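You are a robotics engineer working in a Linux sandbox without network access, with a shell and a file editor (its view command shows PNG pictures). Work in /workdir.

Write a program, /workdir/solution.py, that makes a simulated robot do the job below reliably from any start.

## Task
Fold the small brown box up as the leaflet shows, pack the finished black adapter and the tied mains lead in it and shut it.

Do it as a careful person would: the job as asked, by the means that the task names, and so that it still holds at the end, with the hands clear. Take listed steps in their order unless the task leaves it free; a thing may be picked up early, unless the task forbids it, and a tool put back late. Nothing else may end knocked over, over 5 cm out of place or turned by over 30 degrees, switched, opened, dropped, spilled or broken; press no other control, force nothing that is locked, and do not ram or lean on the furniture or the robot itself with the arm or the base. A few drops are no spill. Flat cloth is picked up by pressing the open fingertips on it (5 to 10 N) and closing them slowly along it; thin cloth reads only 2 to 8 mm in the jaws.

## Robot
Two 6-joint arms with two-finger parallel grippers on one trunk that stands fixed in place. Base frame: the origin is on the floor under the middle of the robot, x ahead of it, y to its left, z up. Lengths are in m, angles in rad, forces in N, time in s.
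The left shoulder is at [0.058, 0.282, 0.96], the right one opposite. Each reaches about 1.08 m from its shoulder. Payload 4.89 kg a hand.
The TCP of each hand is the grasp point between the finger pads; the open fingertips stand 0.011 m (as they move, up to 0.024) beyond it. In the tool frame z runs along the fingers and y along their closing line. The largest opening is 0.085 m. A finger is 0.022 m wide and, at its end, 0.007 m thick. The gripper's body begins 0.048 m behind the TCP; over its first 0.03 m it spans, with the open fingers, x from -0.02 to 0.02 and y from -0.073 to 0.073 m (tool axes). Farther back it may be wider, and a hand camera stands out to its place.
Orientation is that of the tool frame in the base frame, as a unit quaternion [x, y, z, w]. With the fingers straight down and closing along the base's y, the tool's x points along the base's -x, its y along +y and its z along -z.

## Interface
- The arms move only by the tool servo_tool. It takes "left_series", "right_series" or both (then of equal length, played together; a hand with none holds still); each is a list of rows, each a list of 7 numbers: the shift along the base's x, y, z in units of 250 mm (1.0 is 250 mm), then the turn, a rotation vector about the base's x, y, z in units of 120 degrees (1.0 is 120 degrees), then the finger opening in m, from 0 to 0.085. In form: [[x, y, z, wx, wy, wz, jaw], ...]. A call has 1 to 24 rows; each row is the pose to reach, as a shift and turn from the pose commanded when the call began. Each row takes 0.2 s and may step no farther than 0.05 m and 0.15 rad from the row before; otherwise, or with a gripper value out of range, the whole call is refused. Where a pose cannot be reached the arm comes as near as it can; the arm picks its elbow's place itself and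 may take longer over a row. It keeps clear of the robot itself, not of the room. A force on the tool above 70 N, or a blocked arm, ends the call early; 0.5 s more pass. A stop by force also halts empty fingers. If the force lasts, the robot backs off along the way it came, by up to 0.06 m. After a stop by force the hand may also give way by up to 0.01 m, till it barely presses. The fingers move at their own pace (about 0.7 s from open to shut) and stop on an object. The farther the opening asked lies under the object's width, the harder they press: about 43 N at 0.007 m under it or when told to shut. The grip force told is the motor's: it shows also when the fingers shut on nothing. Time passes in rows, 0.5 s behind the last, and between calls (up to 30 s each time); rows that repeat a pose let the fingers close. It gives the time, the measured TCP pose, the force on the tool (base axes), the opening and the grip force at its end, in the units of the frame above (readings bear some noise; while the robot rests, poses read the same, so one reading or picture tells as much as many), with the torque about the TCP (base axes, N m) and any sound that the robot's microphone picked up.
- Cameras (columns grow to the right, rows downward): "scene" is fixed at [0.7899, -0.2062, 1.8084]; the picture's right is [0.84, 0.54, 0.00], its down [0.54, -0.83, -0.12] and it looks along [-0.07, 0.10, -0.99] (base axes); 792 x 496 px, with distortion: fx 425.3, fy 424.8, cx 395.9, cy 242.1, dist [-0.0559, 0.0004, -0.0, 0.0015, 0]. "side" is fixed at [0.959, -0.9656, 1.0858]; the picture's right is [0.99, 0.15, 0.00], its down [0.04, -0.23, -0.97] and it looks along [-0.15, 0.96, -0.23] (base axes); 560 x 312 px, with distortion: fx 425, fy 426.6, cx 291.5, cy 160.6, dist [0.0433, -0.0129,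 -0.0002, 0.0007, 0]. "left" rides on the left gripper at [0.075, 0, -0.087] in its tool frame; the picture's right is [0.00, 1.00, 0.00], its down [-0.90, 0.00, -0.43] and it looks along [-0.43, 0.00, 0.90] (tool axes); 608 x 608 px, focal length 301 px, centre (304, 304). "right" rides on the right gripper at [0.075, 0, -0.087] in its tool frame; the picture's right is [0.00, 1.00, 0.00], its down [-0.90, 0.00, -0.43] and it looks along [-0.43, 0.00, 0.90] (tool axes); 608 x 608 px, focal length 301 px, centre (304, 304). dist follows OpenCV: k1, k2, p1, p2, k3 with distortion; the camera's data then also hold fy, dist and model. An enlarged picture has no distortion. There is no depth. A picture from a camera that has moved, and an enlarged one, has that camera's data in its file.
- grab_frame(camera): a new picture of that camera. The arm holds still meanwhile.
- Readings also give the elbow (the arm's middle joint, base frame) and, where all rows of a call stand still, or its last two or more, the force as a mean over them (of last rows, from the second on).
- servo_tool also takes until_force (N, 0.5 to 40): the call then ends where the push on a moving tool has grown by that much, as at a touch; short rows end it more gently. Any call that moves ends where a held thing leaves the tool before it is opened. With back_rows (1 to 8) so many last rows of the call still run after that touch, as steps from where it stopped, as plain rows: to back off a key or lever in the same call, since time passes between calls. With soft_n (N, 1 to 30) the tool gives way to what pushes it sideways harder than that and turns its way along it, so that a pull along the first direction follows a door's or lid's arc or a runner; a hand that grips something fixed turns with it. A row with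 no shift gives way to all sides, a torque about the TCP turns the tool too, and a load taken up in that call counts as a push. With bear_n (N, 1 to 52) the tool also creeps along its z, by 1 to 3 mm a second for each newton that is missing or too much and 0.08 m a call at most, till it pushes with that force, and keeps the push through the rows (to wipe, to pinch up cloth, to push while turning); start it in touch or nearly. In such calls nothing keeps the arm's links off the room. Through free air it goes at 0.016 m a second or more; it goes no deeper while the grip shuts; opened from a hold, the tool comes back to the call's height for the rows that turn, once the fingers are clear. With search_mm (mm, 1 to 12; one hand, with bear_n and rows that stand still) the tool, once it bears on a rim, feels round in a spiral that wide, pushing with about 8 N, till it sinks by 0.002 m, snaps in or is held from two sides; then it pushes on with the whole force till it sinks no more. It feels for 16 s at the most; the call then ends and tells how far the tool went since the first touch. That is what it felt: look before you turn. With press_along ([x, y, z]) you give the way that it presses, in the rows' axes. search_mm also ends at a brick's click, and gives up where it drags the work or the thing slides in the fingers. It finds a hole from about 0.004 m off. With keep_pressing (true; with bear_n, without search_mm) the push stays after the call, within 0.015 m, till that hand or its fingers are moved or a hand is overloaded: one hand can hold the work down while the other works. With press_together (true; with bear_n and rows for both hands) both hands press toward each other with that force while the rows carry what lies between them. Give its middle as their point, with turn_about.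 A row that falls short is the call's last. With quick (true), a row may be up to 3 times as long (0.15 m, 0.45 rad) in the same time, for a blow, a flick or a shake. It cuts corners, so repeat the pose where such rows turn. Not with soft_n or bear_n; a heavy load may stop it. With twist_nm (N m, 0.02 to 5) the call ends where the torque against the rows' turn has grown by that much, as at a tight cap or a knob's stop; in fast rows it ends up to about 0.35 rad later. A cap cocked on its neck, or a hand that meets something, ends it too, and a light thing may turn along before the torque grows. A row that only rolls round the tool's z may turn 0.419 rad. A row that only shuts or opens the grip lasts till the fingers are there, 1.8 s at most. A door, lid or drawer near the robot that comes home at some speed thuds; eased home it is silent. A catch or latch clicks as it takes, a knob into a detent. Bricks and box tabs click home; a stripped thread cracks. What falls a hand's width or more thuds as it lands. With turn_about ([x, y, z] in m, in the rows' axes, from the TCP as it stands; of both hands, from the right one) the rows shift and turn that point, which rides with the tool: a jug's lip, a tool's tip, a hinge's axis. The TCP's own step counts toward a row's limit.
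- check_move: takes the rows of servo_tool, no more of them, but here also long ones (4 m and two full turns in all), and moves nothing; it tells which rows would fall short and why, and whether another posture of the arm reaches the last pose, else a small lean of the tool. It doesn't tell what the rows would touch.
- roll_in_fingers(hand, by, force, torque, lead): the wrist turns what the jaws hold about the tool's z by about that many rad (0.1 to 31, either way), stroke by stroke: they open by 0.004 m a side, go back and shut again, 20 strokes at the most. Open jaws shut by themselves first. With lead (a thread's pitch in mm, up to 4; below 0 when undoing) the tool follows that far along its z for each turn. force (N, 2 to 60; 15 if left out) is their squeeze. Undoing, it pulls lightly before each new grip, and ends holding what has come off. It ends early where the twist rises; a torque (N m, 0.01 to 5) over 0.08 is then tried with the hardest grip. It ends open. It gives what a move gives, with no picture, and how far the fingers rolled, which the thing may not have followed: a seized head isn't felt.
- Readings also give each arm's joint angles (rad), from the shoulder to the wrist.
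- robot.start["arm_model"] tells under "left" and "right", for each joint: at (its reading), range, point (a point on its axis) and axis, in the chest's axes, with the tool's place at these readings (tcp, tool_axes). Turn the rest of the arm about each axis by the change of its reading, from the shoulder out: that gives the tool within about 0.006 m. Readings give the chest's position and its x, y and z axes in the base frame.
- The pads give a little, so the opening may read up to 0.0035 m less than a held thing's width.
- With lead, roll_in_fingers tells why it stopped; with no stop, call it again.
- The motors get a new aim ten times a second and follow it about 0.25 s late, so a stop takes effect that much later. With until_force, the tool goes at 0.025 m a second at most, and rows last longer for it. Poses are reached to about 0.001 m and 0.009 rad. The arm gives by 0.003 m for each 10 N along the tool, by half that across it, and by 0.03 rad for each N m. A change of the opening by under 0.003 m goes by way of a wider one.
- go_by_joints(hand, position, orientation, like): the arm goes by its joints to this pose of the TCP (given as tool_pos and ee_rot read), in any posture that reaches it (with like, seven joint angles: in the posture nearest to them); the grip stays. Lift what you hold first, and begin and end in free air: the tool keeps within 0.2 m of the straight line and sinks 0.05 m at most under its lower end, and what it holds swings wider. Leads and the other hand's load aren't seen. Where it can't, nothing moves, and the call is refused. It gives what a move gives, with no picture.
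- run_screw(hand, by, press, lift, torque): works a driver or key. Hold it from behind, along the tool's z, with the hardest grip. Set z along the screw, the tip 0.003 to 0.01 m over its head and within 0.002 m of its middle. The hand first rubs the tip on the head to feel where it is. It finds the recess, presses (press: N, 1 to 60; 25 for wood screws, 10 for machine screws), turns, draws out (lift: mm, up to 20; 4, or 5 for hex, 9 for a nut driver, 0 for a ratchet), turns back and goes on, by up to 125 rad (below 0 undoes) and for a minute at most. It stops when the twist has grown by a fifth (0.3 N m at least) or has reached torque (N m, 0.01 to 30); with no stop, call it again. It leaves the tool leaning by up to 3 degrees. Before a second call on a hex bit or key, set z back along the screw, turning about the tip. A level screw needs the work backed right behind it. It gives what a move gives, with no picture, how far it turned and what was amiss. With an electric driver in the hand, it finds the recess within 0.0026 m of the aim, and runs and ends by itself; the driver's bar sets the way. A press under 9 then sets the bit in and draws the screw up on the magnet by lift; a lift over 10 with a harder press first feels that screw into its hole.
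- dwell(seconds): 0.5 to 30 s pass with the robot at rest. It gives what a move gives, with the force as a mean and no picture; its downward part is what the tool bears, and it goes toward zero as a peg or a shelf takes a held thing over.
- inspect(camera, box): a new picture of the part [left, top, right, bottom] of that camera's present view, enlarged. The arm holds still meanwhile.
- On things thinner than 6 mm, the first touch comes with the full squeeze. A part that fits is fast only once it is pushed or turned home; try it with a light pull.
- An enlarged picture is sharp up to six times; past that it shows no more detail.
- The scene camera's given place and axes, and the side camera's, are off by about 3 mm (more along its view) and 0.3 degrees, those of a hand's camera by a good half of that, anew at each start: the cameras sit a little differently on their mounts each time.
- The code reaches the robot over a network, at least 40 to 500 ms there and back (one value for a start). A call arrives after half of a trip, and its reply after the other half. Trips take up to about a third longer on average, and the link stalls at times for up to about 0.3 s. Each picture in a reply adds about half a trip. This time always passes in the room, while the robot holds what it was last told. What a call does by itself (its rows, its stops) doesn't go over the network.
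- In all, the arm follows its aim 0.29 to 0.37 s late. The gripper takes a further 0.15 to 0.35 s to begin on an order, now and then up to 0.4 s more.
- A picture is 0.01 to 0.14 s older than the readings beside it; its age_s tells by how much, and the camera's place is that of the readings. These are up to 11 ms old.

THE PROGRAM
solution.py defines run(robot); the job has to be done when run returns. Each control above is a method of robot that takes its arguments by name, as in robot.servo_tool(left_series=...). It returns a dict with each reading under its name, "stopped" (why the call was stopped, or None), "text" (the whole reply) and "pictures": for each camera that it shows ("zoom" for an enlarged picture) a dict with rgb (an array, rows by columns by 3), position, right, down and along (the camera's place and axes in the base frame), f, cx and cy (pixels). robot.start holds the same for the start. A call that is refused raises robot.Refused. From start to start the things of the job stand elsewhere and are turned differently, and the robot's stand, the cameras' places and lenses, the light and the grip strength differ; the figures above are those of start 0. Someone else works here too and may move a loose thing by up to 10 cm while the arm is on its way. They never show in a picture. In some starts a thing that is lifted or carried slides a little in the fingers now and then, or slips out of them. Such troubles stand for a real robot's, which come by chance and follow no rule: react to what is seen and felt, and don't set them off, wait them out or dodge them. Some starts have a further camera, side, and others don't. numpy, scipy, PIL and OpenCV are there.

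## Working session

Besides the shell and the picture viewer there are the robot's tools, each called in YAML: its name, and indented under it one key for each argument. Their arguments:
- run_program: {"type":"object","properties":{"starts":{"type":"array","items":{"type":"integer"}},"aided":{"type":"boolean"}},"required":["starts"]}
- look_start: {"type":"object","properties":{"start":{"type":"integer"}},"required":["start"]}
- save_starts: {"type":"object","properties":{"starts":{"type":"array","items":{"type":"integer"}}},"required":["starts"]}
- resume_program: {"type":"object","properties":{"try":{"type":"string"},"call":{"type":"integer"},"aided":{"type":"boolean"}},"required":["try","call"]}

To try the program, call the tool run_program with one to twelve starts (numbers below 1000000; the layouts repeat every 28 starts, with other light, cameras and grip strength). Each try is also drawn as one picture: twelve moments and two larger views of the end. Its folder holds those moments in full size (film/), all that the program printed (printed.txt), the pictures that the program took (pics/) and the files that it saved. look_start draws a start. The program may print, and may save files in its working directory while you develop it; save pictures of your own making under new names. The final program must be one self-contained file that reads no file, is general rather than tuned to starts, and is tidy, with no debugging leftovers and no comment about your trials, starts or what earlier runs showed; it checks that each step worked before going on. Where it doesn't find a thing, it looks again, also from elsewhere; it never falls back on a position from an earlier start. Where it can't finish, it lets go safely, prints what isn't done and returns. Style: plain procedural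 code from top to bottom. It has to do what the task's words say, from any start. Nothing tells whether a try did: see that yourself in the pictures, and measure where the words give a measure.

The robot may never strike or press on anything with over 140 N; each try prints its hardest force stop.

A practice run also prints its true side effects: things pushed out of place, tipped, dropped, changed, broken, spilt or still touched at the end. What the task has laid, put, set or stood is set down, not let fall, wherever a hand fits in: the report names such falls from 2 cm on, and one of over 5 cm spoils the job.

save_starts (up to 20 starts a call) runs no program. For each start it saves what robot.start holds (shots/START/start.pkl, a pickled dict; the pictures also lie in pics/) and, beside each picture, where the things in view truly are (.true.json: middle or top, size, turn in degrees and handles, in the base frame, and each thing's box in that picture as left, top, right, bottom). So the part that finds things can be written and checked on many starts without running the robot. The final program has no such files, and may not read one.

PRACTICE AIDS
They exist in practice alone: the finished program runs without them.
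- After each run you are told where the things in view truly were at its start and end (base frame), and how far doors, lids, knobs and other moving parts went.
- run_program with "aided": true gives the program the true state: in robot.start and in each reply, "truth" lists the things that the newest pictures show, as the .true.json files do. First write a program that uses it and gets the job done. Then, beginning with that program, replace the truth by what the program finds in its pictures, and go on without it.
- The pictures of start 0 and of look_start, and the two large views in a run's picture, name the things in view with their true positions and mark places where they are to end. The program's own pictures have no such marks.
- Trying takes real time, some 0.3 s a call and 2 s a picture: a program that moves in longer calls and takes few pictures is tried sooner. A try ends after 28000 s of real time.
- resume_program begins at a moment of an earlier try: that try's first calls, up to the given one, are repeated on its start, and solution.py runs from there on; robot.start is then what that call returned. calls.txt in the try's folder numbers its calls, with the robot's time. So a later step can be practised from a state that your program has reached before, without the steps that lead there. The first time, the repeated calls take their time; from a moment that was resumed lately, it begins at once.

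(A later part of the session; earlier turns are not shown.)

run_program:
  starts: [8,2,9,16,3,26]
  aided: true

```text
start 8: the program ran to its end; ended at 53 s after 69 calls; force stops 0; side effects: none; picture: runs/026_start8/film.png
truly, at the start (base frame, m): small brown box middle [0.439, -0.484, 0.741], turned 32.0 degrees; finished black adapter middle [0.532, -0.769, 0.764], turned -90.0 degrees; small brown box inside top [0.438, -0.483, 0.742], turned 32.0 degrees; tied mains lead middle [0.372, -0.047, 0.754], turned 168.0 degrees; small brown box right lid wing middle [0.432, -0.276, 0.741], turned to 0.0 degrees (shut 90.0, open 0.0); white adapter cover middle [0.38, -1.012, 0.749], turned 3.0 degrees; small brown box lid flap middle [0.302, -0.264, 0.741], turned to -0.0 degrees (shut 90.0, open 0.0); white adapter cover middle [0.474, -1.018, 0.749], turned -2.0 degrees; small brown box right back ear middle [0.488, -0.348, 0.741], turned to 0.0 degrees (shut 90.0, open 0.0); small brown box lid middle [0.346, -0.334, 0.741], turned to -0.0 degrees (shut 90.0, open 0.0); white adapter cover middle [0.568, -1.01, 0.749], turned 1.0 degrees; line lamp switch rocker middle [0.785, -0.25, 1.193], turned to 7.0 degrees (shut -7.0, open 7.0); small brown box back wall middle [0.391, -0.407, 0.741], turned to -0.0 degrees (shut 90.0, open 0.0); small brown box left front ear middle [0.389, -0.619, 0.741], turned to -0.0 degrees (shut 90.0, open 0.0); white coiled lead middle [0.331, -1.176, 0.745], turned -175.0 degrees; small brown box right side middle [0.536, -0.424, 0.741], turned to -0.0 degrees (shut 90.0, open 0.0)
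truly, at the end (base frame, m): small brown box middle [0.439, -0.484, 0.741], turned 32.0 degrees; finished black adapter middle [0.532, -0.769, 0.764], turned -90.0 degrees; small brown box inside top [0.438, -0.483, 0.742], turned 32.0 degrees; tied mains lead middle [0.372, -0.047, 0.754], turned 168.0 degrees; small brown box back wall middle [0.391, -0.407, 0.741], turned to 0.0 degrees (shut 90.0, open 0.0); small brown box left side middle [0.342, -0.544, 0.741], turned to 0.0 degrees (shut 90.0, open 0.0); small brown box left back ear middle [0.295, -0.468, 0.741], turned to 0.0 degrees (shut 90.0, open 0.0); small brown box front wall middle [0.486, -0.56, 0.741], turned to -0.0 degrees (shut 90.0, open 0.0); small brown box lid middle [0.345, -0.334, 0.741], turned to -0.0 degrees (shut 90.0, open 0.0); small brown box right side middle [0.536, -0.424, 0.741], turned to 0.0 degrees (shut 90.0, open 0.0); small brown box right back ear middle [0.488, -0.348, 0.741], turned to 0.1 degrees (shut 90.0, open 0.0); small brown box wall top middle [0.502, -0.586, 0.741], turned to -0.0 degrees (shut 90.0, open 0.0); small brown box left front ear middle [0.389, -0.619, 0.741], turned to -0.0 degrees (shut 90.0, open 0.0); small brown box left lid wing middle [0.256, -0.385, 0.741], turned to 0.0 degrees (shut 90.0, open 0.0); small brown box right lid wing middle [0.432, -0.276, 0.741], turned to 0.0 degrees (shut 90.0, open 0.0); small brown box right front ear middle [0.582, -0.499, 0.741], turned to -0.0 degrees (shut 90.0, open 0.0)
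truly, parts that move: small brown box right lid wing turns from 90 (shut) to 0 (open) degrees: 0 at the start, 0 to 0 on the way, 0 at the end; small brown box lid flap turns from 90 (shut) to 0 (open) degrees: -0 at the start, -0 to -0 on the way, -0 at the end; small brown box right back ear turns from 90 (shut) to 0 (open) degrees: 0 at the start, 0 to 0.1 on the way, 0.1 at the end; small brown box lid turns from 90 (shut) to 0 (open) degrees: -0 at the start, -0 to -0 on the way, -0 at the end; line lamp switch rocker turns from -7 (shut) to 7 (open) degrees: 7 at the start, 7 to 7 on the way, 7 at the end; small brown box back wall turns from 90 (shut) to 0 (open) degrees: -0 at the start, -0 to -0 on the way, 0 at the end; small brown box left front ear turns from 90 (shut) to 0 (open) degrees: -0 at the start, -0 to -0 on the way, -0 at the end; small brown box right side turns from 90 (shut) to 0 (open) degrees: -0 at the start, -0 to -0 on the way, 0 at the end

start 2: the program ran to its end; ended at 43 s after 66 calls; force stops 0; side effects: none; picture: runs/026_start2/film.png
truly, at the start (base frame, m): small brown box middle [0.677, 0.073, 0.741], turned 82.0 degrees; finished black adapter middle [0.993, -0.192, 0.764], turned 74.0 degrees; small brown box inside top [0.676, 0.073, 0.742], turned 82.0 degrees; tied mains lead middle [0.561, 0.328, 0.754], turned 20.0 degrees; line lamp switch rocker middle [0.838, 0.413, 1.193], turned to 7.0 degrees (shut -7.0, open 7.0); small brown box left back ear middle [0.574, -0.028, 0.741], turned to 0.0 degrees (shut 90.0, open 0.0); small brown box left lid wing middle [0.485, -0.006, 0.741], turned to 0.0 degrees (shut 90.0, open 0.0); small brown box left side middle [0.662, -0.04,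 0.741], turned to -0.0 degrees (shut 90.0, open 0.0); small brown box right back ear middle [0.604, 0.198, 0.741], turned to 0.0 degrees (shut 90.0, open 0.0); small brown box right lid wing middle [0.512, 0.199, 0.741], turned to 0.0 degrees (shut 90.0, open 0.0); small brown box right side middle [0.692, 0.186, 0.741], turned to -0.0 degrees (shut 90.0, open 0.0); small brown box left front ear middle [0.751, -0.051, 0.741], turned to -0.0 degrees (shut 90.0, open 0.0); small brown box back wall middle [0.588, 0.085, 0.741], turned to -0.0 degrees (shut 90.0, open 0.0); small brown box lid middle [0.502, 0.096, 0.741], turned to -0.0 degrees (shut 90.0, open 0.0); small brown box right front ear middle [0.78, 0.174, 0.741], turned to -0.0 degrees (shut 90.0, open 0.0); small brown box lid flap middle [0.421, 0.107, 0.741], turned to -0.0 degrees (shut 90.0, open 0.0)
truly, at the end (base frame, m): small brown box middle [0.677, 0.073, 0.741], turned 82.0 degrees; finished black adapter middle [0.993, -0.192, 0.764], turned 74.0 degrees; small brown box inside top [0.676, 0.073, 0.742], turned 82.0 degrees; tied mains lead middle [0.561, 0.328, 0.754], turned 20.0 degrees; small brown box back wall middle [0.588, 0.085, 0.741], turned to 0.0 degrees (shut 90.0, open 0.0); small brown box left side middle [0.662, -0.04, 0.741], turned to 0.0 degrees (shut 90.0, open 0.0); small brown box left back ear middle [0.574, -0.028, 0.741], turned to 0.0 degrees (shut 90.0, open 0.0); small brown box front wall middle [0.767, 0.061, 0.741], turned to -0.0 degrees (shut 90.0, open 0.0); small brown box right side middle [0.692, 0.186, 0.741], turned to 0.0 degrees (shut 90.0, open 0.0); small brown box lid middle [0.502, 0.096, 0.741], turned to -0.0 degrees (shut 90.0, open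 0.0); small brown box right back ear middle [0.604, 0.198, 0.741], turned to 0.0 degrees (shut 90.0, open 0.0); small brown box wall top middle [0.797, 0.057, 0.741], turned to -0.0 degrees (shut 90.0, open 0.0); small brown box left front ear middle [0.751, -0.051, 0.741], turned to -0.0 degrees (shut 90.0, open 0.0); small brown box left lid wing middle [0.485, -0.006, 0.741], turned to 0.0 degrees (shut 90.0, open 0.0); small brown box right front ear middle [0.78, 0.174, 0.741], turned to -0.0 degrees (shut 90.0, open 0.0); small brown box right lid wing middle [0.512, 0.199, 0.741], turned to 0.0 degrees (shut 90.0, open 0.0)
truly, parts that move: line lamp switch rocker turns from -7 (shut) to 7 (open) degrees: 7 at the start, 7 to 7 on the way, 7 at the end; small brown box left back ear turns from 90 (shut) to 0 (open) degrees: 0 at the start, 0 to 0 on the way, 0 at the end; small brown box left lid wing turns from 90 (shut) to 0 (open) degrees: 0 at the start, 0 to 0 on the way, 0 at the end; small brown box left side turns from 90 (shut) to 0 (open) degrees: -0 at the start, -0 to -0 on the way, 0 at the end; small brown box right back ear turns from 90 (shut) to 0 (open) degrees: 0 at the start, 0 to 0 on the way, 0 at the end; small brown box right lid wing turns from 90 (shut) to 0 (open) degrees: 0 at the start, 0 to 0 on the way, 0 at the end; small brown box right side turns from 90 (shut) to 0 (open) degrees: -0 at the start, -0 to -0 on the way, 0 at the end; small brown box left front ear turns from 90 (shut) to 0 (open) degrees: -0 at the start, -0 to -0 on the way, -0 at the end

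start 9: the program ran to its end; ended at 75 s after 68 calls; force stops 0; side effects: none; picture: runs/026_start9/film.png
truly, at the start (base frame, m): small brown box middle [0.56, -0.099, 0.741], turned -126.0 degrees; finished black adapter middle [1.005, -0.345, 0.764], turned 34.0 degrees; small brown box inside top [0.561, -0.1, 0.742], turned -126.0 degrees; tied mains lead middle [0.482, 0.213, 0.754], turned -124.0 degrees; small brown box right lid wing middle [0.644, -0.289, 0.741], turned to 0.0 degrees (shut 90.0, open 0.0); small brown box left front ear middle [0.555, 0.045, 0.741], turned to -0.0 degrees (shut 90.0, open 0.0); small brown box right back ear middle [0.564, -0.244, 0.741], turned to 0.0 degrees (shut 90.0, open 0.0); small brown box lid middle [0.702, -0.203, 0.741], turned to -0.0 degrees (shut 90.0, open 0.0); small brown box lid flap middle [0.769, -0.252, 0.741], turned to -0.0 degrees (shut 90.0, open 0.0); small brown box left side middle [0.627, -0.007, 0.741], turned to -0.0 degrees (shut 90.0, open 0.0); small brown box back wall middle [0.632, -0.152, 0.741], turned to -0.0 degrees (shut 90.0, open 0.0); leaflet middle [0.879, 0.032, 0.883], turned -45.0 degrees; small brown box right side middle [0.492, -0.191, 0.741], turned to -0.0 degrees (shut 90.0, open 0.0); small brown box left back ear middle [0.699, -0.06, 0.741], turned to 0.0 degrees (shut 90.0, open 0.0); small brown box wall top middle [0.462, -0.028, 0.741], turned to -0.0 degrees (shut 90.0, open 0.0); small brown box inner wall middle [0.438, -0.01, 0.741], turned to -0.0 degrees (shut 90.0, open 0.0)
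truly, at the end (base frame, m): small brown box middle [0.559, -0.099, 0.741], turned -126.0 degrees; finished black adapter middle [1.005, -0.345, 0.764], turned 34.0 degrees; small brown box inside top [0.56, -0.1, 0.742], turned -126.0 degrees; tied mains lead middle [0.482, 0.213, 0.754], turned -124.0 degrees; small brown box back wall middle [0.632, -0.152, 0.741], turned to 0.0 degrees (shut 90.0, open 0.0); small brown box right side middle [0.492, -0.191, 0.741], turned to 0.0 degrees (shut 90.0, open 0.0); small brown box right back ear middle [0.564, -0.244, 0.741], turned to 0.0 degrees (shut 90.0, open 0.0); small brown box front wall middle [0.486, -0.046, 0.741], turned to -0.0 degrees (shut 90.0, open 0.0); small brown box left side middle [0.627, -0.007, 0.741], turned to 0.0 degrees (shut 90.0, open 0.0); small brown box wall top middle [0.462, -0.028, 0.741], turned to -0.0 degrees (shut 90.0, open 0.0); small brown box right front ear middle [0.42, -0.139, 0.741], turned to -0.0 degrees (shut 90.0, open 0.0); small brown box left back ear middle [0.698, -0.06, 0.741], turned to 0.0 degrees (shut 90.0, open 0.0); small brown box lid middle [0.702, -0.203, 0.741], turned to -0.0 degrees (shut 90.0, open 0.0); small brown box left front ear middle [0.555, 0.045, 0.741], turned to -0.0 degrees (shut 90.0, open 0.0); small brown box inner wall middle [0.438, -0.011, 0.741], turned to -0.0 degrees (shut 90.0, open 0.0); small brown box right lid wing middle [0.644, -0.289, 0.741], turned to 0.0 degrees (shut 90.0, open 0.0)
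truly, parts that move: small brown box right lid wing turns from 90 (shut) to 0 (open) degrees: 0 at the start, 0 to 0 on the way, 0 at the end; small brown box left front ear turns from 90 (shut) to 0 (open) degrees: -0 at the start, -0 to -0 on the way, -0 at the end; small brown box right back ear turns from 90 (shut) to 0 (open) degrees: 0 at the start, 0 to 0 on the way, 0 at the end; small brown box lid turns from 90 (shut) to 0 (open) degrees: -0 at the start, -0 to -0 on the way, -0 at the end; small brown box lid flap turns from 90 (shut) to 0 (open) degrees: -0 at the start, -0 to -0 on the way, -0 at the end; small brown box left side turns from 90 (shut) to 0 (open) degrees: -0 at the start, -0 to -0 on the way, 0 at the end; small brown box back wall turns from 90 (shut) to 0 (open) degrees: -0 at the start, -0 to -0 on the way, 0 at the end; small brown box right side turns from 90 (shut) to 0 (open) degrees: -0 at the start, -0 to -0 on the way, 0 at the end

start 16: the program ran to its end; ended at 60 s after 68 calls; force stops 0; side effects: none; picture: runs/026_start16/film.png
truly, at the start (base frame, m): small brown box middle [0.734, -0.032, 0.741], turned 28.0 degrees; finished black adapter middle [0.97, -0.352, 0.764], turned -34.0 degrees; small brown box inside top [0.734, -0.031, 0.742], turned 28.0 degrees; tied mains lead middle [0.578, 0.23, 0.755], turned 1.0 degrees; line lamp switch rocker middle [0.873, 0.307, 1.193], turned to 7.0 degrees (shut -7.0, open 7.0); small brown box left front ear middle [0.676, -0.164, 0.741], turned to -0.0 degrees (shut 90.0, open 0.0); small brown box lid flap middle [0.612, 0.196, 0.741], turned to -0.0 degrees (shut 90.0, open 0.0); small brown box right lid wing middle [0.741, 0.175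, 0.741], turned to 0.0 degrees (shut 90.0, open 0.0); small brown box lid middle [0.651, 0.124, 0.741], turned to 0.0 degrees (shut 90.0, open 0.0); small brown box inner wall middle [0.805, -0.165, 0.741], turned to -0.0 degrees (shut 90.0, open 0.0); small brown box wall top middle [0.791, -0.139, 0.741], turned to -0.0 degrees (shut 90.0, open 0.0); small brown box front wall middle [0.777, -0.112, 0.741], turned to -0.0 degrees (shut 90.0, open 0.0); small brown box right back ear middle [0.793, 0.1, 0.741], turned to 0.0 degrees (shut 90.0, open 0.0); small brown box left side middle [0.634, -0.086, 0.741], turned to -0.0 degrees (shut 90.0, open 0.0); small brown box left lid wing middle [0.558, 0.078, 0.741], turned to 0.0 degrees (shut 90.0, open 0.0); small brown box back wall middle [0.692, 0.047, 0.741], turned to -0.0 degrees (shut 90.0, open 0.0)
truly, at the end (base frame, m): small brown box middle [0.734, -0.032, 0.741], turned 28.0 degrees; finished black adapter middle [0.97, -0.352, 0.764], turned -34.0 degrees; small brown box inside top [0.734, -0.031, 0.742], turned 28.0 degrees; tied mains lead middle [0.578, 0.23, 0.755], turned 1.0 degrees; small brown box back wall middle [0.692, 0.047, 0.741], turned to 0.0 degrees (shut 90.0, open 0.0); small brown box left side middle [0.634, -0.086, 0.741], turned to 0.0 degrees (shut 90.0, open 0.0); small brown box left back ear middle [0.592, -0.007, 0.741], turned to 0.0 degrees (shut 90.0, open 0.0); small brown box front wall middle [0.777, -0.112, 0.741], turned to -0.0 degrees (shut 90.0, open 0.0); small brown box right side middle [0.835, 0.022, 0.741], turned to 0.0 degrees (shut 90.0, open 0.0); small brown box right back ear middle [0.793, 0.1, 0.741], turned to 0.0 degrees (shut 90.0, open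 0.0); small brown box wall top middle [0.791, -0.139, 0.741], turned to -0.0 degrees (shut 90.0, open 0.0); small brown box left front ear middle [0.676, -0.164, 0.741], turned to -0.0 degrees (shut 90.0, open 0.0); small brown box lid middle [0.651, 0.124, 0.741], turned to -0.0 degrees (shut 90.0, open 0.0); small brown box right front ear middle [0.877, -0.057, 0.741], turned to -0.0 degrees (shut 90.0, open 0.0); small brown box left lid wing middle [0.558, 0.078, 0.741], turned to 0.0 degrees (shut 90.0, open 0.0); small brown box inner wall middle [0.805, -0.165, 0.741], turned to -0.0 degrees (shut 90.0, open 0.0)
truly, parts that move: line lamp switch rocker turns from -7 (shut) to 7 (open) degrees: 7 at the start, 7 to 7 on the way, 7 at the end; small brown box left front ear turns from 90 (shut) to 0 (open) degrees: -0 at the start, -0 to -0 on the way, -0 at the end; small brown box lid flap turns from 90 (shut) to 0 (open) degrees: -0 at the start, -0 to -0 on the way, -0 at the end; small brown box right lid wing turns from 90 (shut) to 0 (open) degrees: 0 at the start, 0 to 0 on the way, 0 at the end; small brown box lid turns from 90 (shut) to 0 (open) degrees: 0 at the start, 0 to 0 on the way, -0 at the end; small brown box inner wall turns from 90 (shut) to 0 (open) degrees: -0 at the start, -0 to -0 on the way, -0 at the end; small brown box wall top turns from 90 (shut) to 0 (open) degrees: -0 at the start, -0 to -0 on the way, -0 at the end; small brown box front wall turns from 90 (shut) to 0 (open) degrees: -0 at the start, -0 to -0 on the way, -0 at the end

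start 3: the program ran to its end; ended at 68 s after 67 calls; force stops 0; side effects: none; picture: runs/026_start3/film.png
truly, at the start (base frame, m): small brown box middle [0.724, -0.144, 0.741], turned 71.0 degrees; finished black adapter middle [0.907, -0.317, 0.764], turned -150.0 degrees; small brown box inside top [0.722, -0.143, 0.742], turned 71.0 degrees; tied mains lead middle [0.433, 0.162, 0.754], turned 87.0 degrees; small brown box left back ear middle [0.603, -0.223, 0.741], turned to 0.0 degrees (shut 90.0, open 0.0); small brown box left lid wing middle [0.52, -0.184, 0.741], turned to 0.0 degrees (shut 90.0, open 0.0); small brown box left side middle [0.687, -0.252, 0.741], turned to -0.0 degrees (shut 90.0, open 0.0); small brown box right lid wing middle [0.586, 0.011, 0.741], turned to 0.0 degrees (shut 90.0, open 0.0); small brown box back wall middle [0.638, -0.115, 0.741], turned to -0.0 degrees (shut 90.0, open 0.0); small brown box lid middle [0.556, -0.088, 0.741], turned to -0.0 degrees (shut 90.0, open 0.0); small brown box right back ear middle [0.675, -0.008, 0.741], turned to 0.0 degrees (shut 90.0, open 0.0); leaflet middle [0.83, 0.104, 0.883], turned -41.0 degrees; small brown box left front ear middle [0.772, -0.28, 0.741], turned to -0.0 degrees (shut 90.0, open 0.0); small brown box lid flap middle [0.478, -0.061, 0.741], turned to -0.0 degrees (shut 90.0, open 0.0); small brown box front wall middle [0.809, -0.173, 0.741], turned to -0.0 degrees (shut 90.0, open 0.0); small brown box right side middle [0.76, -0.036, 0.741], turned to -0.0 degrees (shut 90.0, open 0.0)
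truly, at the end (base frame, m): small brown box middle [0.723, -0.144, 0.741], turned 71.0 degrees; finished black adapter middle [0.907, -0.317, 0.764], turned -150.0 degrees; small brown box inside top [0.722, -0.144, 0.742], turned 71.0 degrees; tied mains lead middle [0.433, 0.162, 0.754], turned 87.0 degrees; small brown box back wall middle [0.638, -0.115, 0.741], turned to 0.0 degrees (shut 90.0, open 0.0); small brown box left side middle [0.687, -0.252, 0.741], turned to 0.0 degrees (shut 90.0, open 0.0); small brown box left back ear middle [0.603, -0.223, 0.741], turned to 0.0 degrees (shut 90.0, open 0.0); small brown box front wall middle [0.809, -0.173, 0.741], turned to 0.0 degrees (shut 90.0, open 0.0); small brown box right side middle [0.76, -0.036, 0.741], turned to 0.0 degrees (shut 90.0, open 0.0); small brown box lid middle [0.556, -0.088, 0.741], turned to -0.0 degrees (shut 90.0, open 0.0); small brown box right back ear middle [0.675, -0.008, 0.741], turned to 0.0 degrees (shut 90.0, open 0.0); small brown box left front ear middle [0.772, -0.28, 0.741], turned to -0.0 degrees (shut 90.0, open 0.0); small brown box wall top middle [0.838, -0.182, 0.741], turned to -0.0 degrees (shut 90.0, open 0.0); small brown box left lid wing middle [0.52, -0.185, 0.741], turned to 0.0 degrees (shut 90.0, open 0.0); small brown box right front ear middle [0.844, -0.065, 0.741], turned to -0.0 degrees (shut 90.0, open 0.0); small brown box right lid wing middle [0.586, 0.011, 0.741], turned to 0.0 degrees (shut 90.0, open 0.0)
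truly, parts that move: small brown box left back ear turns from 90 (shut) to 0 (open) degrees: 0 at the start, 0 to 0 on the way, 0 at the end; small brown box left lid wing turns from 90 (shut) to 0 (open) degrees: 0 at the start, 0 to 0 on the way, 0 at the end; small brown box left side turns from 90 (shut) to 0 (open) degrees: -0 at the start, -0 to -0 on the way, 0 at the end; small brown box right lid wing turns from 90 (shut) to 0 (open) degrees: 0 at the start, 0 to 0 on the way, 0 at the end; small brown box back wall turns from 90 (shut) to 0 (open) degrees: -0 at the start, -0 to -0 on the way, 0 at the end; small brown box lid turns from 90 (shut) to 0 (open) degrees: -0 at the start, -0 to -0 on the way, -0 at the end; small brown box right back ear turns from 90 (shut) to 0 (open) degrees: 0 at the start, 0 to 0 on the way, 0 at the end; small brown box left front ear turns from 90 (shut) to 0 (open) degrees: -0 at the start, -0 to -0 on the way, -0 at the end

start 26: the program ran to its end; ended at 57 s after 66 calls; force stops 0; side effects: none; picture: runs/026_start26/film.png
truly, at the start (base frame, m): small brown box middle [0.618, -0.033, 0.741], turned -103.0 degrees; finished black adapter middle [0.812, -0.277, 0.764], turned -111.0 degrees; small brown box inside top [0.619, -0.033, 0.742], turned -103.0 degrees; tied mains lead middle [0.593, 0.303, 0.754], turned 0.0 degrees; small brown box right back ear middle [0.68, -0.163, 0.741], turned to 0.0 degrees (shut 90.0, open 0.0); small brown box right side middle [0.593, -0.144, 0.741], turned to -0.0 degrees (shut 90.0, open 0.0); small brown box left front ear middle [0.556, 0.098, 0.741], turned to -0.0 degrees (shut 90.0, open 0.0); small brown box right lid wing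 middle [0.771, -0.173, 0.741], turned to 0.0 degrees (shut 90.0, open 0.0); small brown box left side middle [0.643, 0.079, 0.741], turned to -0.0 degrees (shut 90.0, open 0.0); small brown box right front ear middle [0.506, -0.124, 0.741], turned to -0.0 degrees (shut 90.0, open 0.0); small brown box back wall middle [0.706, -0.052, 0.741], turned to -0.0 degrees (shut 90.0, open 0.0); small brown box left back ear middle [0.73, 0.059, 0.741], turned to 0.0 degrees (shut 90.0, open 0.0); small brown box lid middle [0.79, -0.071, 0.741], turned to -0.0 degrees (shut 90.0, open 0.0); small brown box front wall middle [0.53, -0.013, 0.741], turned to -0.0 degrees (shut 90.0, open 0.0); small brown box wall top middle [0.5, -0.006, 0.741], turned to -0.0 degrees (shut 90.0, open 0.0); leaflet middle [0.888, 0.117, 0.883], turned -49.0 degrees
truly, at the end (base frame, m): small brown box middle [0.618, -0.033, 0.741], turned -103.0 degrees; finished black adapter middle [0.812, -0.277, 0.764], turned -111.0 degrees; small brown box inside top [0.619, -0.033, 0.742], turned -103.0 degrees; tied mains lead middle [0.593, 0.303, 0.754], turned 0.0 degrees; small brown box back wall middle [0.706, -0.052, 0.741], turned to 0.0 degrees (shut 90.0, open 0.0); small brown box right side middle [0.593, -0.144, 0.741], turned to 0.0 degrees (shut 90.0, open 0.0); small brown box front wall middle [0.53, -0.013, 0.741], turned to -0.0 degrees (shut 90.0, open 0.0); small brown box right back ear middle [0.68, -0.163, 0.741], turned to 0.0 degrees (shut 90.0, open 0.0); small brown box left side middle [0.643, 0.079, 0.741], turned to 0.0 degrees (shut 90.0, open 0.0); small brown box wall top middle [0.5, -0.006, 0.741], turned to -0.0 degrees (shut 90.0, open 0.0); small brown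 box right front ear middle [0.506, -0.124, 0.741], turned to -0.0 degrees (shut 90.0, open 0.0); small brown box left back ear middle [0.73, 0.059, 0.741], turned to 0.0 degrees (shut 90.0, open 0.0); small brown box lid middle [0.79, -0.071, 0.741], turned to -0.0 degrees (shut 90.0, open 0.0); small brown box left front ear middle [0.556, 0.098, 0.741], turned to -0.0 degrees (shut 90.0, open 0.0); small brown box inner wall middle [0.471, 0.0, 0.741], turned to -0.0 degrees (shut 90.0, open 0.0); small brown box right lid wing middle [0.771, -0.173, 0.741], turned to 0.0 degrees (shut 90.0, open 0.0)
truly, parts that move: small brown box right back ear turns from 90 (shut) to 0 (open) degrees: 0 at the start, 0 to 0 on the way, 0 at the end; small brown box right side turns from 90 (shut) to 0 (open) degrees: -0 at the start, -0 to -0 on the way, 0 at the end; small brown box left front ear turns from 90 (shut) to 0 (open) degrees: -0 at the start, -0 to -0 on the way, -0 at the end; small brown box right lid wing turns from 90 (shut) to 0 (open) degrees: 0 at the start, 0 to 0 on the way, 0 at the end; small brown box left side turns from 90 (shut) to 0 (open) degrees: -0 at the start, -0 to -0 on the way, 0 at the end; small brown box right front ear turns from 90 (shut) to 0 (open) degrees: -0 at the start, -0 to -0 on the way, -0 at the end; small brown box back wall turns from 90 (shut) to 0 (open) degrees: -0 at the start, -0 to -0 on the way, 0 at the end; small brown box left back ear turns from 90 (shut) to 0 (open) degrees: 0 at the start, 0 to 0 on the way, 0 at the end
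```

```bash
cd /workdir; grep -v chk runs/026_start8/log.txt | cut -c1-200; cat runs/026*/log.txt | grep chk | sort -k2 -n | awk 'NR%6==0' | cut -c1-150; ls runs/026_start8
```

```text
   . 1 4 run>travel  l [173.2 219.1 349.8] F[ 0.8 0.4 -0.2] j85.0  
   . 2 6 run>travel  r [ -62.9 -154.6 348.5] F[ 0.3 -0.1 -0.1] j85.0  
   . 3 run>run pic left 
   . 4 run>run pic right 
   . 5 run>run pic scene 
   . 46 12 run>travel  l [108.8 135.5 241.6] F[ 0. -0.7 0.8] j0.2  
   . 47 14 run>travel  r [-26.6 -83.3 239. ] F[-0.5 0.1 -1.2] j0.1  
   . 48 run>run pic left 
   . 49 run>run pic right 
   . 50 18 run>travel  l [ 68.7 162.7 240.2] F[ 0.2 -0.6 -0.5] j0.2  
   . 51 22 run>travel  r [-67.5 -58.1 240.9] F[ 0.4 -0.1 0.3] j0.1  
   . 52 run>run pic left 
   . 53 run>run pic right 
   . 54 26 run>travel  l [194.7 384.8 127.9] F[-0.4 -0.6 0.5] j85.0  
   . 55 run>run pic left 
   . 56 31 run>travel  r [ -87.1 -202.3 167.5] F[-0.1 0.6 0.4] j85.0  
   . 57 35 run>travel  r [ -96.6 -277.9 131.4] F[ 0.6 -0. -0.3] j85.0  
   . 58 run>run pic right 
   . 59 run>run pic scene 
before ([0.439, -0.484, 0.741], 32.0)
   . 60 37 run>travel  l [212.2 283.4 248.9] F[ 0.7 -0.6 -0.3] j85.0  
   . 61 43 run>travel  r [ -5.9 17.2 101.7] F[1.1 0. 0.7] j80.3  
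   . 62 45 run>travel  r [-0.7 29.3 12.1] F[-0.7 0.4 0.1] j80.3  
   . 63 run>run pic right 
   ! 64 46 run>run  r [ 0.3 29. 1.4] F[ 0.4 -0.8 0.4] j80.3  stopped in row 1 (right hand): the force on the tool changed by as much as was asked; the commanded pose now lies on the row's line, as far
   . 65 48 run>run  r [ 0.4 28.9 0.9] F[0.2 0.9 7. ] j81.3  
([0.439, -0.484, 0.741], 32.0)
   . 66 49 run>run  r [-15.8 40.9 1.2] F[ 2.7 -1.7 5.5] j81.1  
shifted ([0.439, -0.484, 0.741], 32.0)
   . 67 51 run>run  r [-16.7 40.1 1.2] F[-0. -1.5 7.4] j82.0  
turned ([0.439, -0.484, 0.741], 32.0) [0.01, 0.03, 0.21]
   ! 68 52 run>run  r [-17.9 42.1 13.2] F[-0.1 -0.1 0.8] j80.5  stopped in row 2 (right hand): the held thing left the tool; the commanded pose is now the measured one
   . 69 53 run>run  r [-16.7 40.6 48.5] F[-0.1 -0.1 1. ] j80.5  
chk -29 own 42 right hand would fall short: row 11, 12, 13 (row 11: the arm would meet the other arm; short by 0.035 m and 0.052 rad; no clear posture
chk -29 own 89 every row is in reach
chk -27 own -27 right hand would fall short: row 19, 20 (row 19: the arm would meet the robot's body; short by 0.071 m and 0.0 rad; another posture of
chk -26 own 282 right hand would fall short: row 11, 12, 13 (row 11: the arm would meet the other arm; short by 0.024 m and 0.0 rad; no clear posture 
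chk -25 own -25 right hand would fall short: row 19, 20 (row 19: the arm would meet the robot's body; short by 0.074 m and 0.0 rad; another posture of
chk -23 own -23 right hand would fall short: row 7, 8, 9, 10 (row 7: joint 3 at its end (1 is at the shoulder); short by 0.03 m and 0.07 rad; no clear
chk -22 own -22 right hand would fall short: row 13, 14, 15, 16, 17 (row 13: joint 6 at its end (1 is at the shoulder); short by 0.006 m and 0.803 rad
chk -21 own -21 right hand would fall short: row 10, 11 (row 10: joint 6 at its end (1 is at the shoulder); short by 0.012 m and 0.052 rad; another po
chk -21 own -21 right hand would fall short: row 18, 19 (row 18: the arm would meet the robot's body; short by 0.054 m and 0.0 rad; another posture of
chk -19 own -19 right hand would fall short: row 17, 18 (row 17: the arm would meet the robot's body; short by 0.064 m and 0.0 rad; another posture of
chk -18 own -18 right hand would fall short: row 13, 14, 15, 16, 17 (row 13: joint 6 at its end (1 is at the shoulder); short by 0.008 m and 0.977 rad
chk -18 own 86 every row is in reach
chk -17 own -17 right hand would fall short: row 11, 12 (row 11: joint 6 at its end (1 is at the shoulder); short by 0.011 m and 0.017 rad; another po
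chk -16 own -16 right hand would fall short: row 13, 14, 15, 16, 17 (row 13: joint 6 at its end (1 is at the shoulder); short by 0.009 m and 1.1 rad; 
chk -16 own 237 every row is in reach
chk -15 own 101 right hand would fall short: row 10, 11 (row 10: the arm would meet the other arm; short by 0.004 m and 0.0 rad; no clear posture reac
chk -14 own -14 right hand would fall short: row 13, 14, 15, 16 (row 13: joint 6 at its end (1 is at the shoulder); short by 0.004 m and 0.576 rad; an
chk -13 own -13 right hand would fall short: row 14, 15 (row 14: the arm would meet the robot's body; short by 0.043 m and 0.0 rad; no clear posture r
chk -13 own 122 every row is in reach
chk -12 own -12 right hand would fall short: row 18, 19 (row 18: the arm would meet the robot's body; short by 0.068 m and 0.0 rad; another posture of
chk -11 own -11 right hand would fall short: row 16, 17 (row 16: the arm would meet the robot's body; short by 0.051 m and 0.0 rad; no clear posture r
chk -11 own -11 right hand would fall short: row 18, 19, 20 (row 18: the arm would meet the robot's body; short by 0.005 m and 0.017 rad; no clear pos
chk -10 own 104 every row is in reach
chk -10 own 55 every row is in reach
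chk -7 own 217 every row is in reach
chk -6 own -6 right hand would fall short: row 17, 18 (row 17: the arm would meet the robot's body; short by 0.089 m and 0.0 rad; no clear posture rea
chk -0 own -0 every row is in reach
chk 3 own 3 every row is in reach
chk 7 own 83 every row is in reach
chk 9 own 9 every row is in reach
chk 9 own 9 right hand would fall short: row 14, 15 (row 14: the arm would meet the robot's body; short by 0.016 m and 0.0 rad; no clear posture reach
chk 13 own 13 right hand would fall short: row 18, 19 (row 18: the arm would meet the robot's body; short by 0.014 m and 0.0 rad; no clear posture rea
chk 16 own 131 every row is in reach
chk 17 own 17 every row is in reach
chk 17 own 17 right hand would fall short: row 19, 20 (row 19: the arm would meet the robot's body; short by 0.005 m and 0.0 rad; no clear posture rea
chk 23 own 252 every row is in reach
chk 26 own 26 every row is in reach
chk 31 own 285 every row is in reach
chk 34 own 169 every row is in reach
chk 38 own 38 every row is in reach
calls.txt
film
film.png
log.txt
p003.pkl
p004.pkl
p005.pkl
p048.pkl
p049.pkl
p052.pkl
p053.pkl
p055.pkl
p058.pkl
p059.pkl
p063.pkl
pics
printed.txt
solution.py
```

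```bash
cd /workdir && ls && cat parts/10_geometry.py parts/20_arm.py
```

```text
__pycache__
b.sh
dev.py
geo.py
lay.py
lg.sh
mk.sh
mont.py
off.py
parts
pics
runs
shots
solution.py
src
start0
t1.py
t2.py
v
"""Fold the mailer box, pack the adapter and the mains lead in it, and shut it.

Lengths are in mm and angles in degrees, except where the robot is called.
Frames are 4 x 4 matrices; a hand's pose is a pair (frame of the TCP, jaw opening).
Box frame:   origin under the middle of the box's floor, y toward the lid, z up.
Bench frame: origin on the bench's front edge, x toward the leaflet, y to the left, z up.
"""
import re
from types import SimpleNamespace

import cv2
import numpy as np
from scipy import ndimage
from scipy.optimize import least_squares
from scipy.spatial.distance import cdist
from scipy.spatial.transform import Rotation

HANDS = ("left", "right")
OTHER = {"left": "right", "right": "left"}

job = SimpleNamespace()  # all that is known about the robot and the work; run() fills it


class Unfinished(Exception):
    """A step could not be done."""


# ---------------------------------------------------------------- frames

def shift(x=0.0, y=0.0, z=0.0):
    frame = np.eye(4)
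    frame[:3, 3] = x, y, z
    return frame


def turn(axis, angle):
    i, j = {"x": (1, 2), "y": (2, 0), "z": (0, 1)}[axis]
    frame = np.eye(4)
    frame[i, i], frame[j, i] = polar(1.0, angle)
    frame[j, j], frame[i, j] = frame[i, i], -frame[j, i]
    return frame


def turn_by_vector(vector):
    frame = np.eye(4)
    frame[:3, :3] = Rotation.from_rotvec(vector, degrees=True).as_matrix()
    return frame


def turn_between(first, second):
    """Rotation vector that takes the axes of the first frame to those of the second."""
    return Rotation.from_matrix(second[:3, :3] @ first[:3, :3].T).as_rotvec(degrees=True)


def polar(radius, angle):
    return radius * np.cos(np.radians(angle)), radius * np.sin(np.radians(angle))


def heading(vector):
    return np.degrees(np.arctan2(vector[1], vector[0]))


def wrap(angle, period=360.0):
    return (angle + period / 2) % period - period / 2


def placed(x, y, yaw, z=0.0):
    return shift(x, y, z) @ turn("z", yaw)


def carry(frame, points):
    return np.asarray(points, float) @ frame[:3, :3].T + frame[:3, 3]


def within(outer, frame):
    """x, y and yaw of a frame as seen from another."""
    relative = np.linalg.inv(outer) @ frame
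    return relative[0, 3], relative[1, 3], heading(relative[:, 0])


def lifted(points, z):
    points = np.asarray(points, float)
    return np.concatenate([points, np.full(points.shape[:-1] + (1,), z)], axis=-1)


def rectangle(x0, x1, y0, y1):
    return np.array([(x0, y0), (x1, y0), (x1, y1), (x0, y1)], float)


# ---------------------------------------------------------------- the box's cutting pattern

CARD = 1.5
BLANK_MIDDLE = 52.0
WALL_HEIGHT = 57.5


def cutting_pattern():
    """For each panel: the panel it hangs on, its hinge frame (x points outward), its outline."""
    panels = {
        "floor": (None, np.eye(4), rectangle(-86, 86, -62.2, 62.2)),
        "front wall": ("floor", placed(0, -62.2, -90), rectangle(-86, 86, -117.9, -62.2)),
        "wall top": ("front wall", placed(0, -117.9, -90), rectangle(-85, 85, -122.8, -117.9)),
        "inner wall": ("wall top", placed(0, -122.8, -90),
                       np.array([(-81, -179), (81, -179), (84, -122.8), (-84, -122.8)])),
        "back wall": ("floor", placed(0, 62.2, 90), rectangle(-86, 86, 62.2, 118.2)),
        "lid": ("back wall", placed(0, 118.2, 90), rectangle(-83, 83, 118.2, 235.4)),
        "flap": ("lid", placed(0, 235.4, 90),
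                 np.array([(-78.5, 235.4), (78.5, 235.4), (66.5, 284.5), (-66.5, 284.5)])),
    }
    ear = np.array([(88, 60), (141, 60), (141, 100), (131, 120), (88, 120)])
    wing = np.array([(83, 123.5), (92, 125), (102, 131.5), (112, 144), (131.5, 177),
                     (131.5, 212), (83, 230.5)])
    for side, x in (("left", -1), ("right", 1)):
        outward = 90 - 90 * x
        panels[f"{side} side"] = ("floor", placed(86 * x, 0, outward),
                                  rectangle(86 * x, 142 * x, -60, 60))
        panels[f"{side} wing"] = ("lid", placed(82.5 * x, 0, outward), wing * (x, 1))
        for end, y in (("front", -1), ("back", 1)):
            panels[f"{side} {end} ear"] = (f"{side} side", placed(86 * x, 60 * y, 90 * y),
                                           ear * (x, y))
    return panels


PANELS = cutting_pattern()


def panel_frames(angles):
    """The frames that take each panel from the flat blank to its folded place."""
    frames = {None: np.eye(4)}
    for name, (parent, hinge, _) in PANELS.items():
        axis = hinge @ shift(z=CARD / 2)
        frames[name] = frames[parent] @ axis @ turn("y", -angles.get(name, 0)) @ np.linalg.inv(axis)
    return frames


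def panel_outlines(box, angles):
    frames = panel_frames(angles)
    return [carry(box @ frames[name], lifted(PANELS[name][2], CARD / 2)) for name in PANELS]


# ---------------------------------------------------------------- hands and arms

UPPER_ARM, FOREARM, WRIST_ASIDE, WRIST_AHEAD, WRIST_TO_TCP = 425.0, 392.0, 134.0, 100.0, 242.0
HALF_FINGER = 11.0
LEAFLET_LEAN, LEAFLET_WIDTH, LEAFLET_HEIGHT, WALL_DISTANCE = 20.0, 425.0, 290.0, 520.0


def tip_length(jaw):
    """How far the fingertips stand beyond the TCP; they swing forward as the jaws close."""
    return 11 + 0.93 * (np.sqrt(57.15 ** 2 - (jaw / 2 - 4.9) ** 2) - 43)


def hand_pose(frame, point, camera, lean=0.0, toward=0.0, jaw=0.0, corner=(0.0, 0.0)):
    """The pose that puts the fingertips, or a corner of them (tool x, y), on a point of a frame.

    The hand points down with its camera at the heading `camera`, and its wrist leans over by
    `lean` to the heading `toward`."""
    tilt = turn("z", toward) @ turn("y", lean) @ turn("z", camera - toward) @ turn("x", 180)
    return frame @ shift(*point) @ tilt @ shift(-corner[0], -corner[1], -tip_length(jaw)), jaw


def tip_of(pose):
    return carry(pose[0], (0, 0, tip_length(pose[1])))


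def raised(pose, height):
    return shift(z=height) @ pose[0], pose[1]


def with_jaw(pose, jaw):
    return pose[0], jaw


def beads(start, end, radius, count):
    """A limb as a row of spheres (x, y, z, radius)."""
    return lifted(np.linspace(start, end, count), radius)


def gap_between(first, second):
    return (cdist(first[:, :3], second[:, :3]) - first[:, 3:] - second[:, 3]).min()


def arm_shape(hand, pose):
    """The arm at a pose as spheres, and how much room its own build leaves it there."""
    across, closing, along, tcp = pose[0][:3].T
    shoulder, side, up = job.shoulder[hand], (1 if hand == "right" else -1), np.array([0, 0, 1.0])
    wrist = tcp - WRIST_TO_TCP * along
    distance = max(np.hypot(*(wrist - shoulder)[:2]), WRIST_ASIDE)
    pan = heading(wrist - shoulder) - side * np.degrees(np.arcsin(WRIST_ASIDE / distance))
    ahead, inward = lifted([polar(1, pan), polar(side, pan + 90)], 0)
    pivot = (along @ ahead) * up - along[2] * ahead
    pivot /= np.linalg.norm(pivot)
    forearm_end = wrist - WRIST_AHEAD * pivot - WRIST_ASIDE * inward
    span = np.array([ahead, up]) @ (forearm_end - shoulder)
    length = np.linalg.norm(span)
    cosine = (UPPER_ARM ** 2 + length ** 2 - FOREARM ** 2) / (2 * UPPER_ARM * length)
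    out, high = polar(UPPER_ARM, heading(span) + np.degrees(np.arccos(np.clip(cosine, -1, 1))))
    elbow = shoulder + out * ahead + high * up
    near = np.vstack([beads(shoulder - 160 * up, shoulder + 20 * up, 65, 4),
                      beads(shoulder + 40 * inward, shoulder + 158 * inward, 60, 4),
                      beads(shoulder + 138 * inward, elbow + 138 * inward, 50, 10)])
    middle = np.vstack([beads(elbow + 27 * inward, elbow + 147 * inward, 58, 4),
                        beads(elbow + 7 * inward, forearm_end + 7 * inward, 42, 10)])
    knuckle, finger = (40 + pose[1] / 8) * closing, pose[1] / 2 * closing
    far = np.vstack([beads(forearm_end - 13 * inward, forearm_end + 134 * inward, 42, 5),
                     beads(wrist - 70 * pivot, wrist + 10 * pivot, 42, 3),
                     beads(wrist - 20 * along, wrist + 155 * along, 42, 6),
                     beads(tcp - 110 * along + 45 * across, tcp - 92 * along + 78 * across, 22, 2),
                     beads(tcp - 65 * along + knuckle, tcp + finger, 20, 3),
                     beads(tcp - 65 * along - knuckle, tcp - finger, 20, 3)])
    roll = np.degrees(np.arccos(np.clip(-across @ pivot, -1, 1)))
    room = min(UPPER_ARM + FOREARM - 8 - length, length - 130, 3 * (172 - roll), gap_between(near, far))
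    return np.vstack([near, middle, far]), room


def room_at_back(spheres):
    """How far an arm stays from the leaflet and from the wall behind it."""
    x, y, z = carry(np.linalg.inv(job.leaflet), spheres[:, :3]).T
    cosine, sine = polar(1, LEAFLET_LEAN)
    off = [np.maximum(z * sine - x * cosine, 0), np.maximum(abs(y) - LEAFLET_WIDTH / 2, 0),
           np.maximum(z - LEAFLET_HEIGHT, 0)]
    to_wall = WALL_DISTANCE - carry(np.linalg.inv(job.bench), spheres[:, :3])[:, 0]
    return (np.minimum(np.linalg.norm(off, axis=0), to_wall) - spheres[:, 3]).min()


def room_for(hand, poses, other_pose=None):
    """The least room that an arm has over some poses; below zero it can't take them."""
    rooms = []
    other = arm_shape(OTHER[hand], other_pose)[0] if other_pose else None
    for pose in poses:
        spheres, room = arm_shape(hand, pose)
        rooms += [room, room_at_back(spheres) + 10]
        if other_pose:
            rooms.append(gap_between(spheres, other))
    return min(rooms)
```

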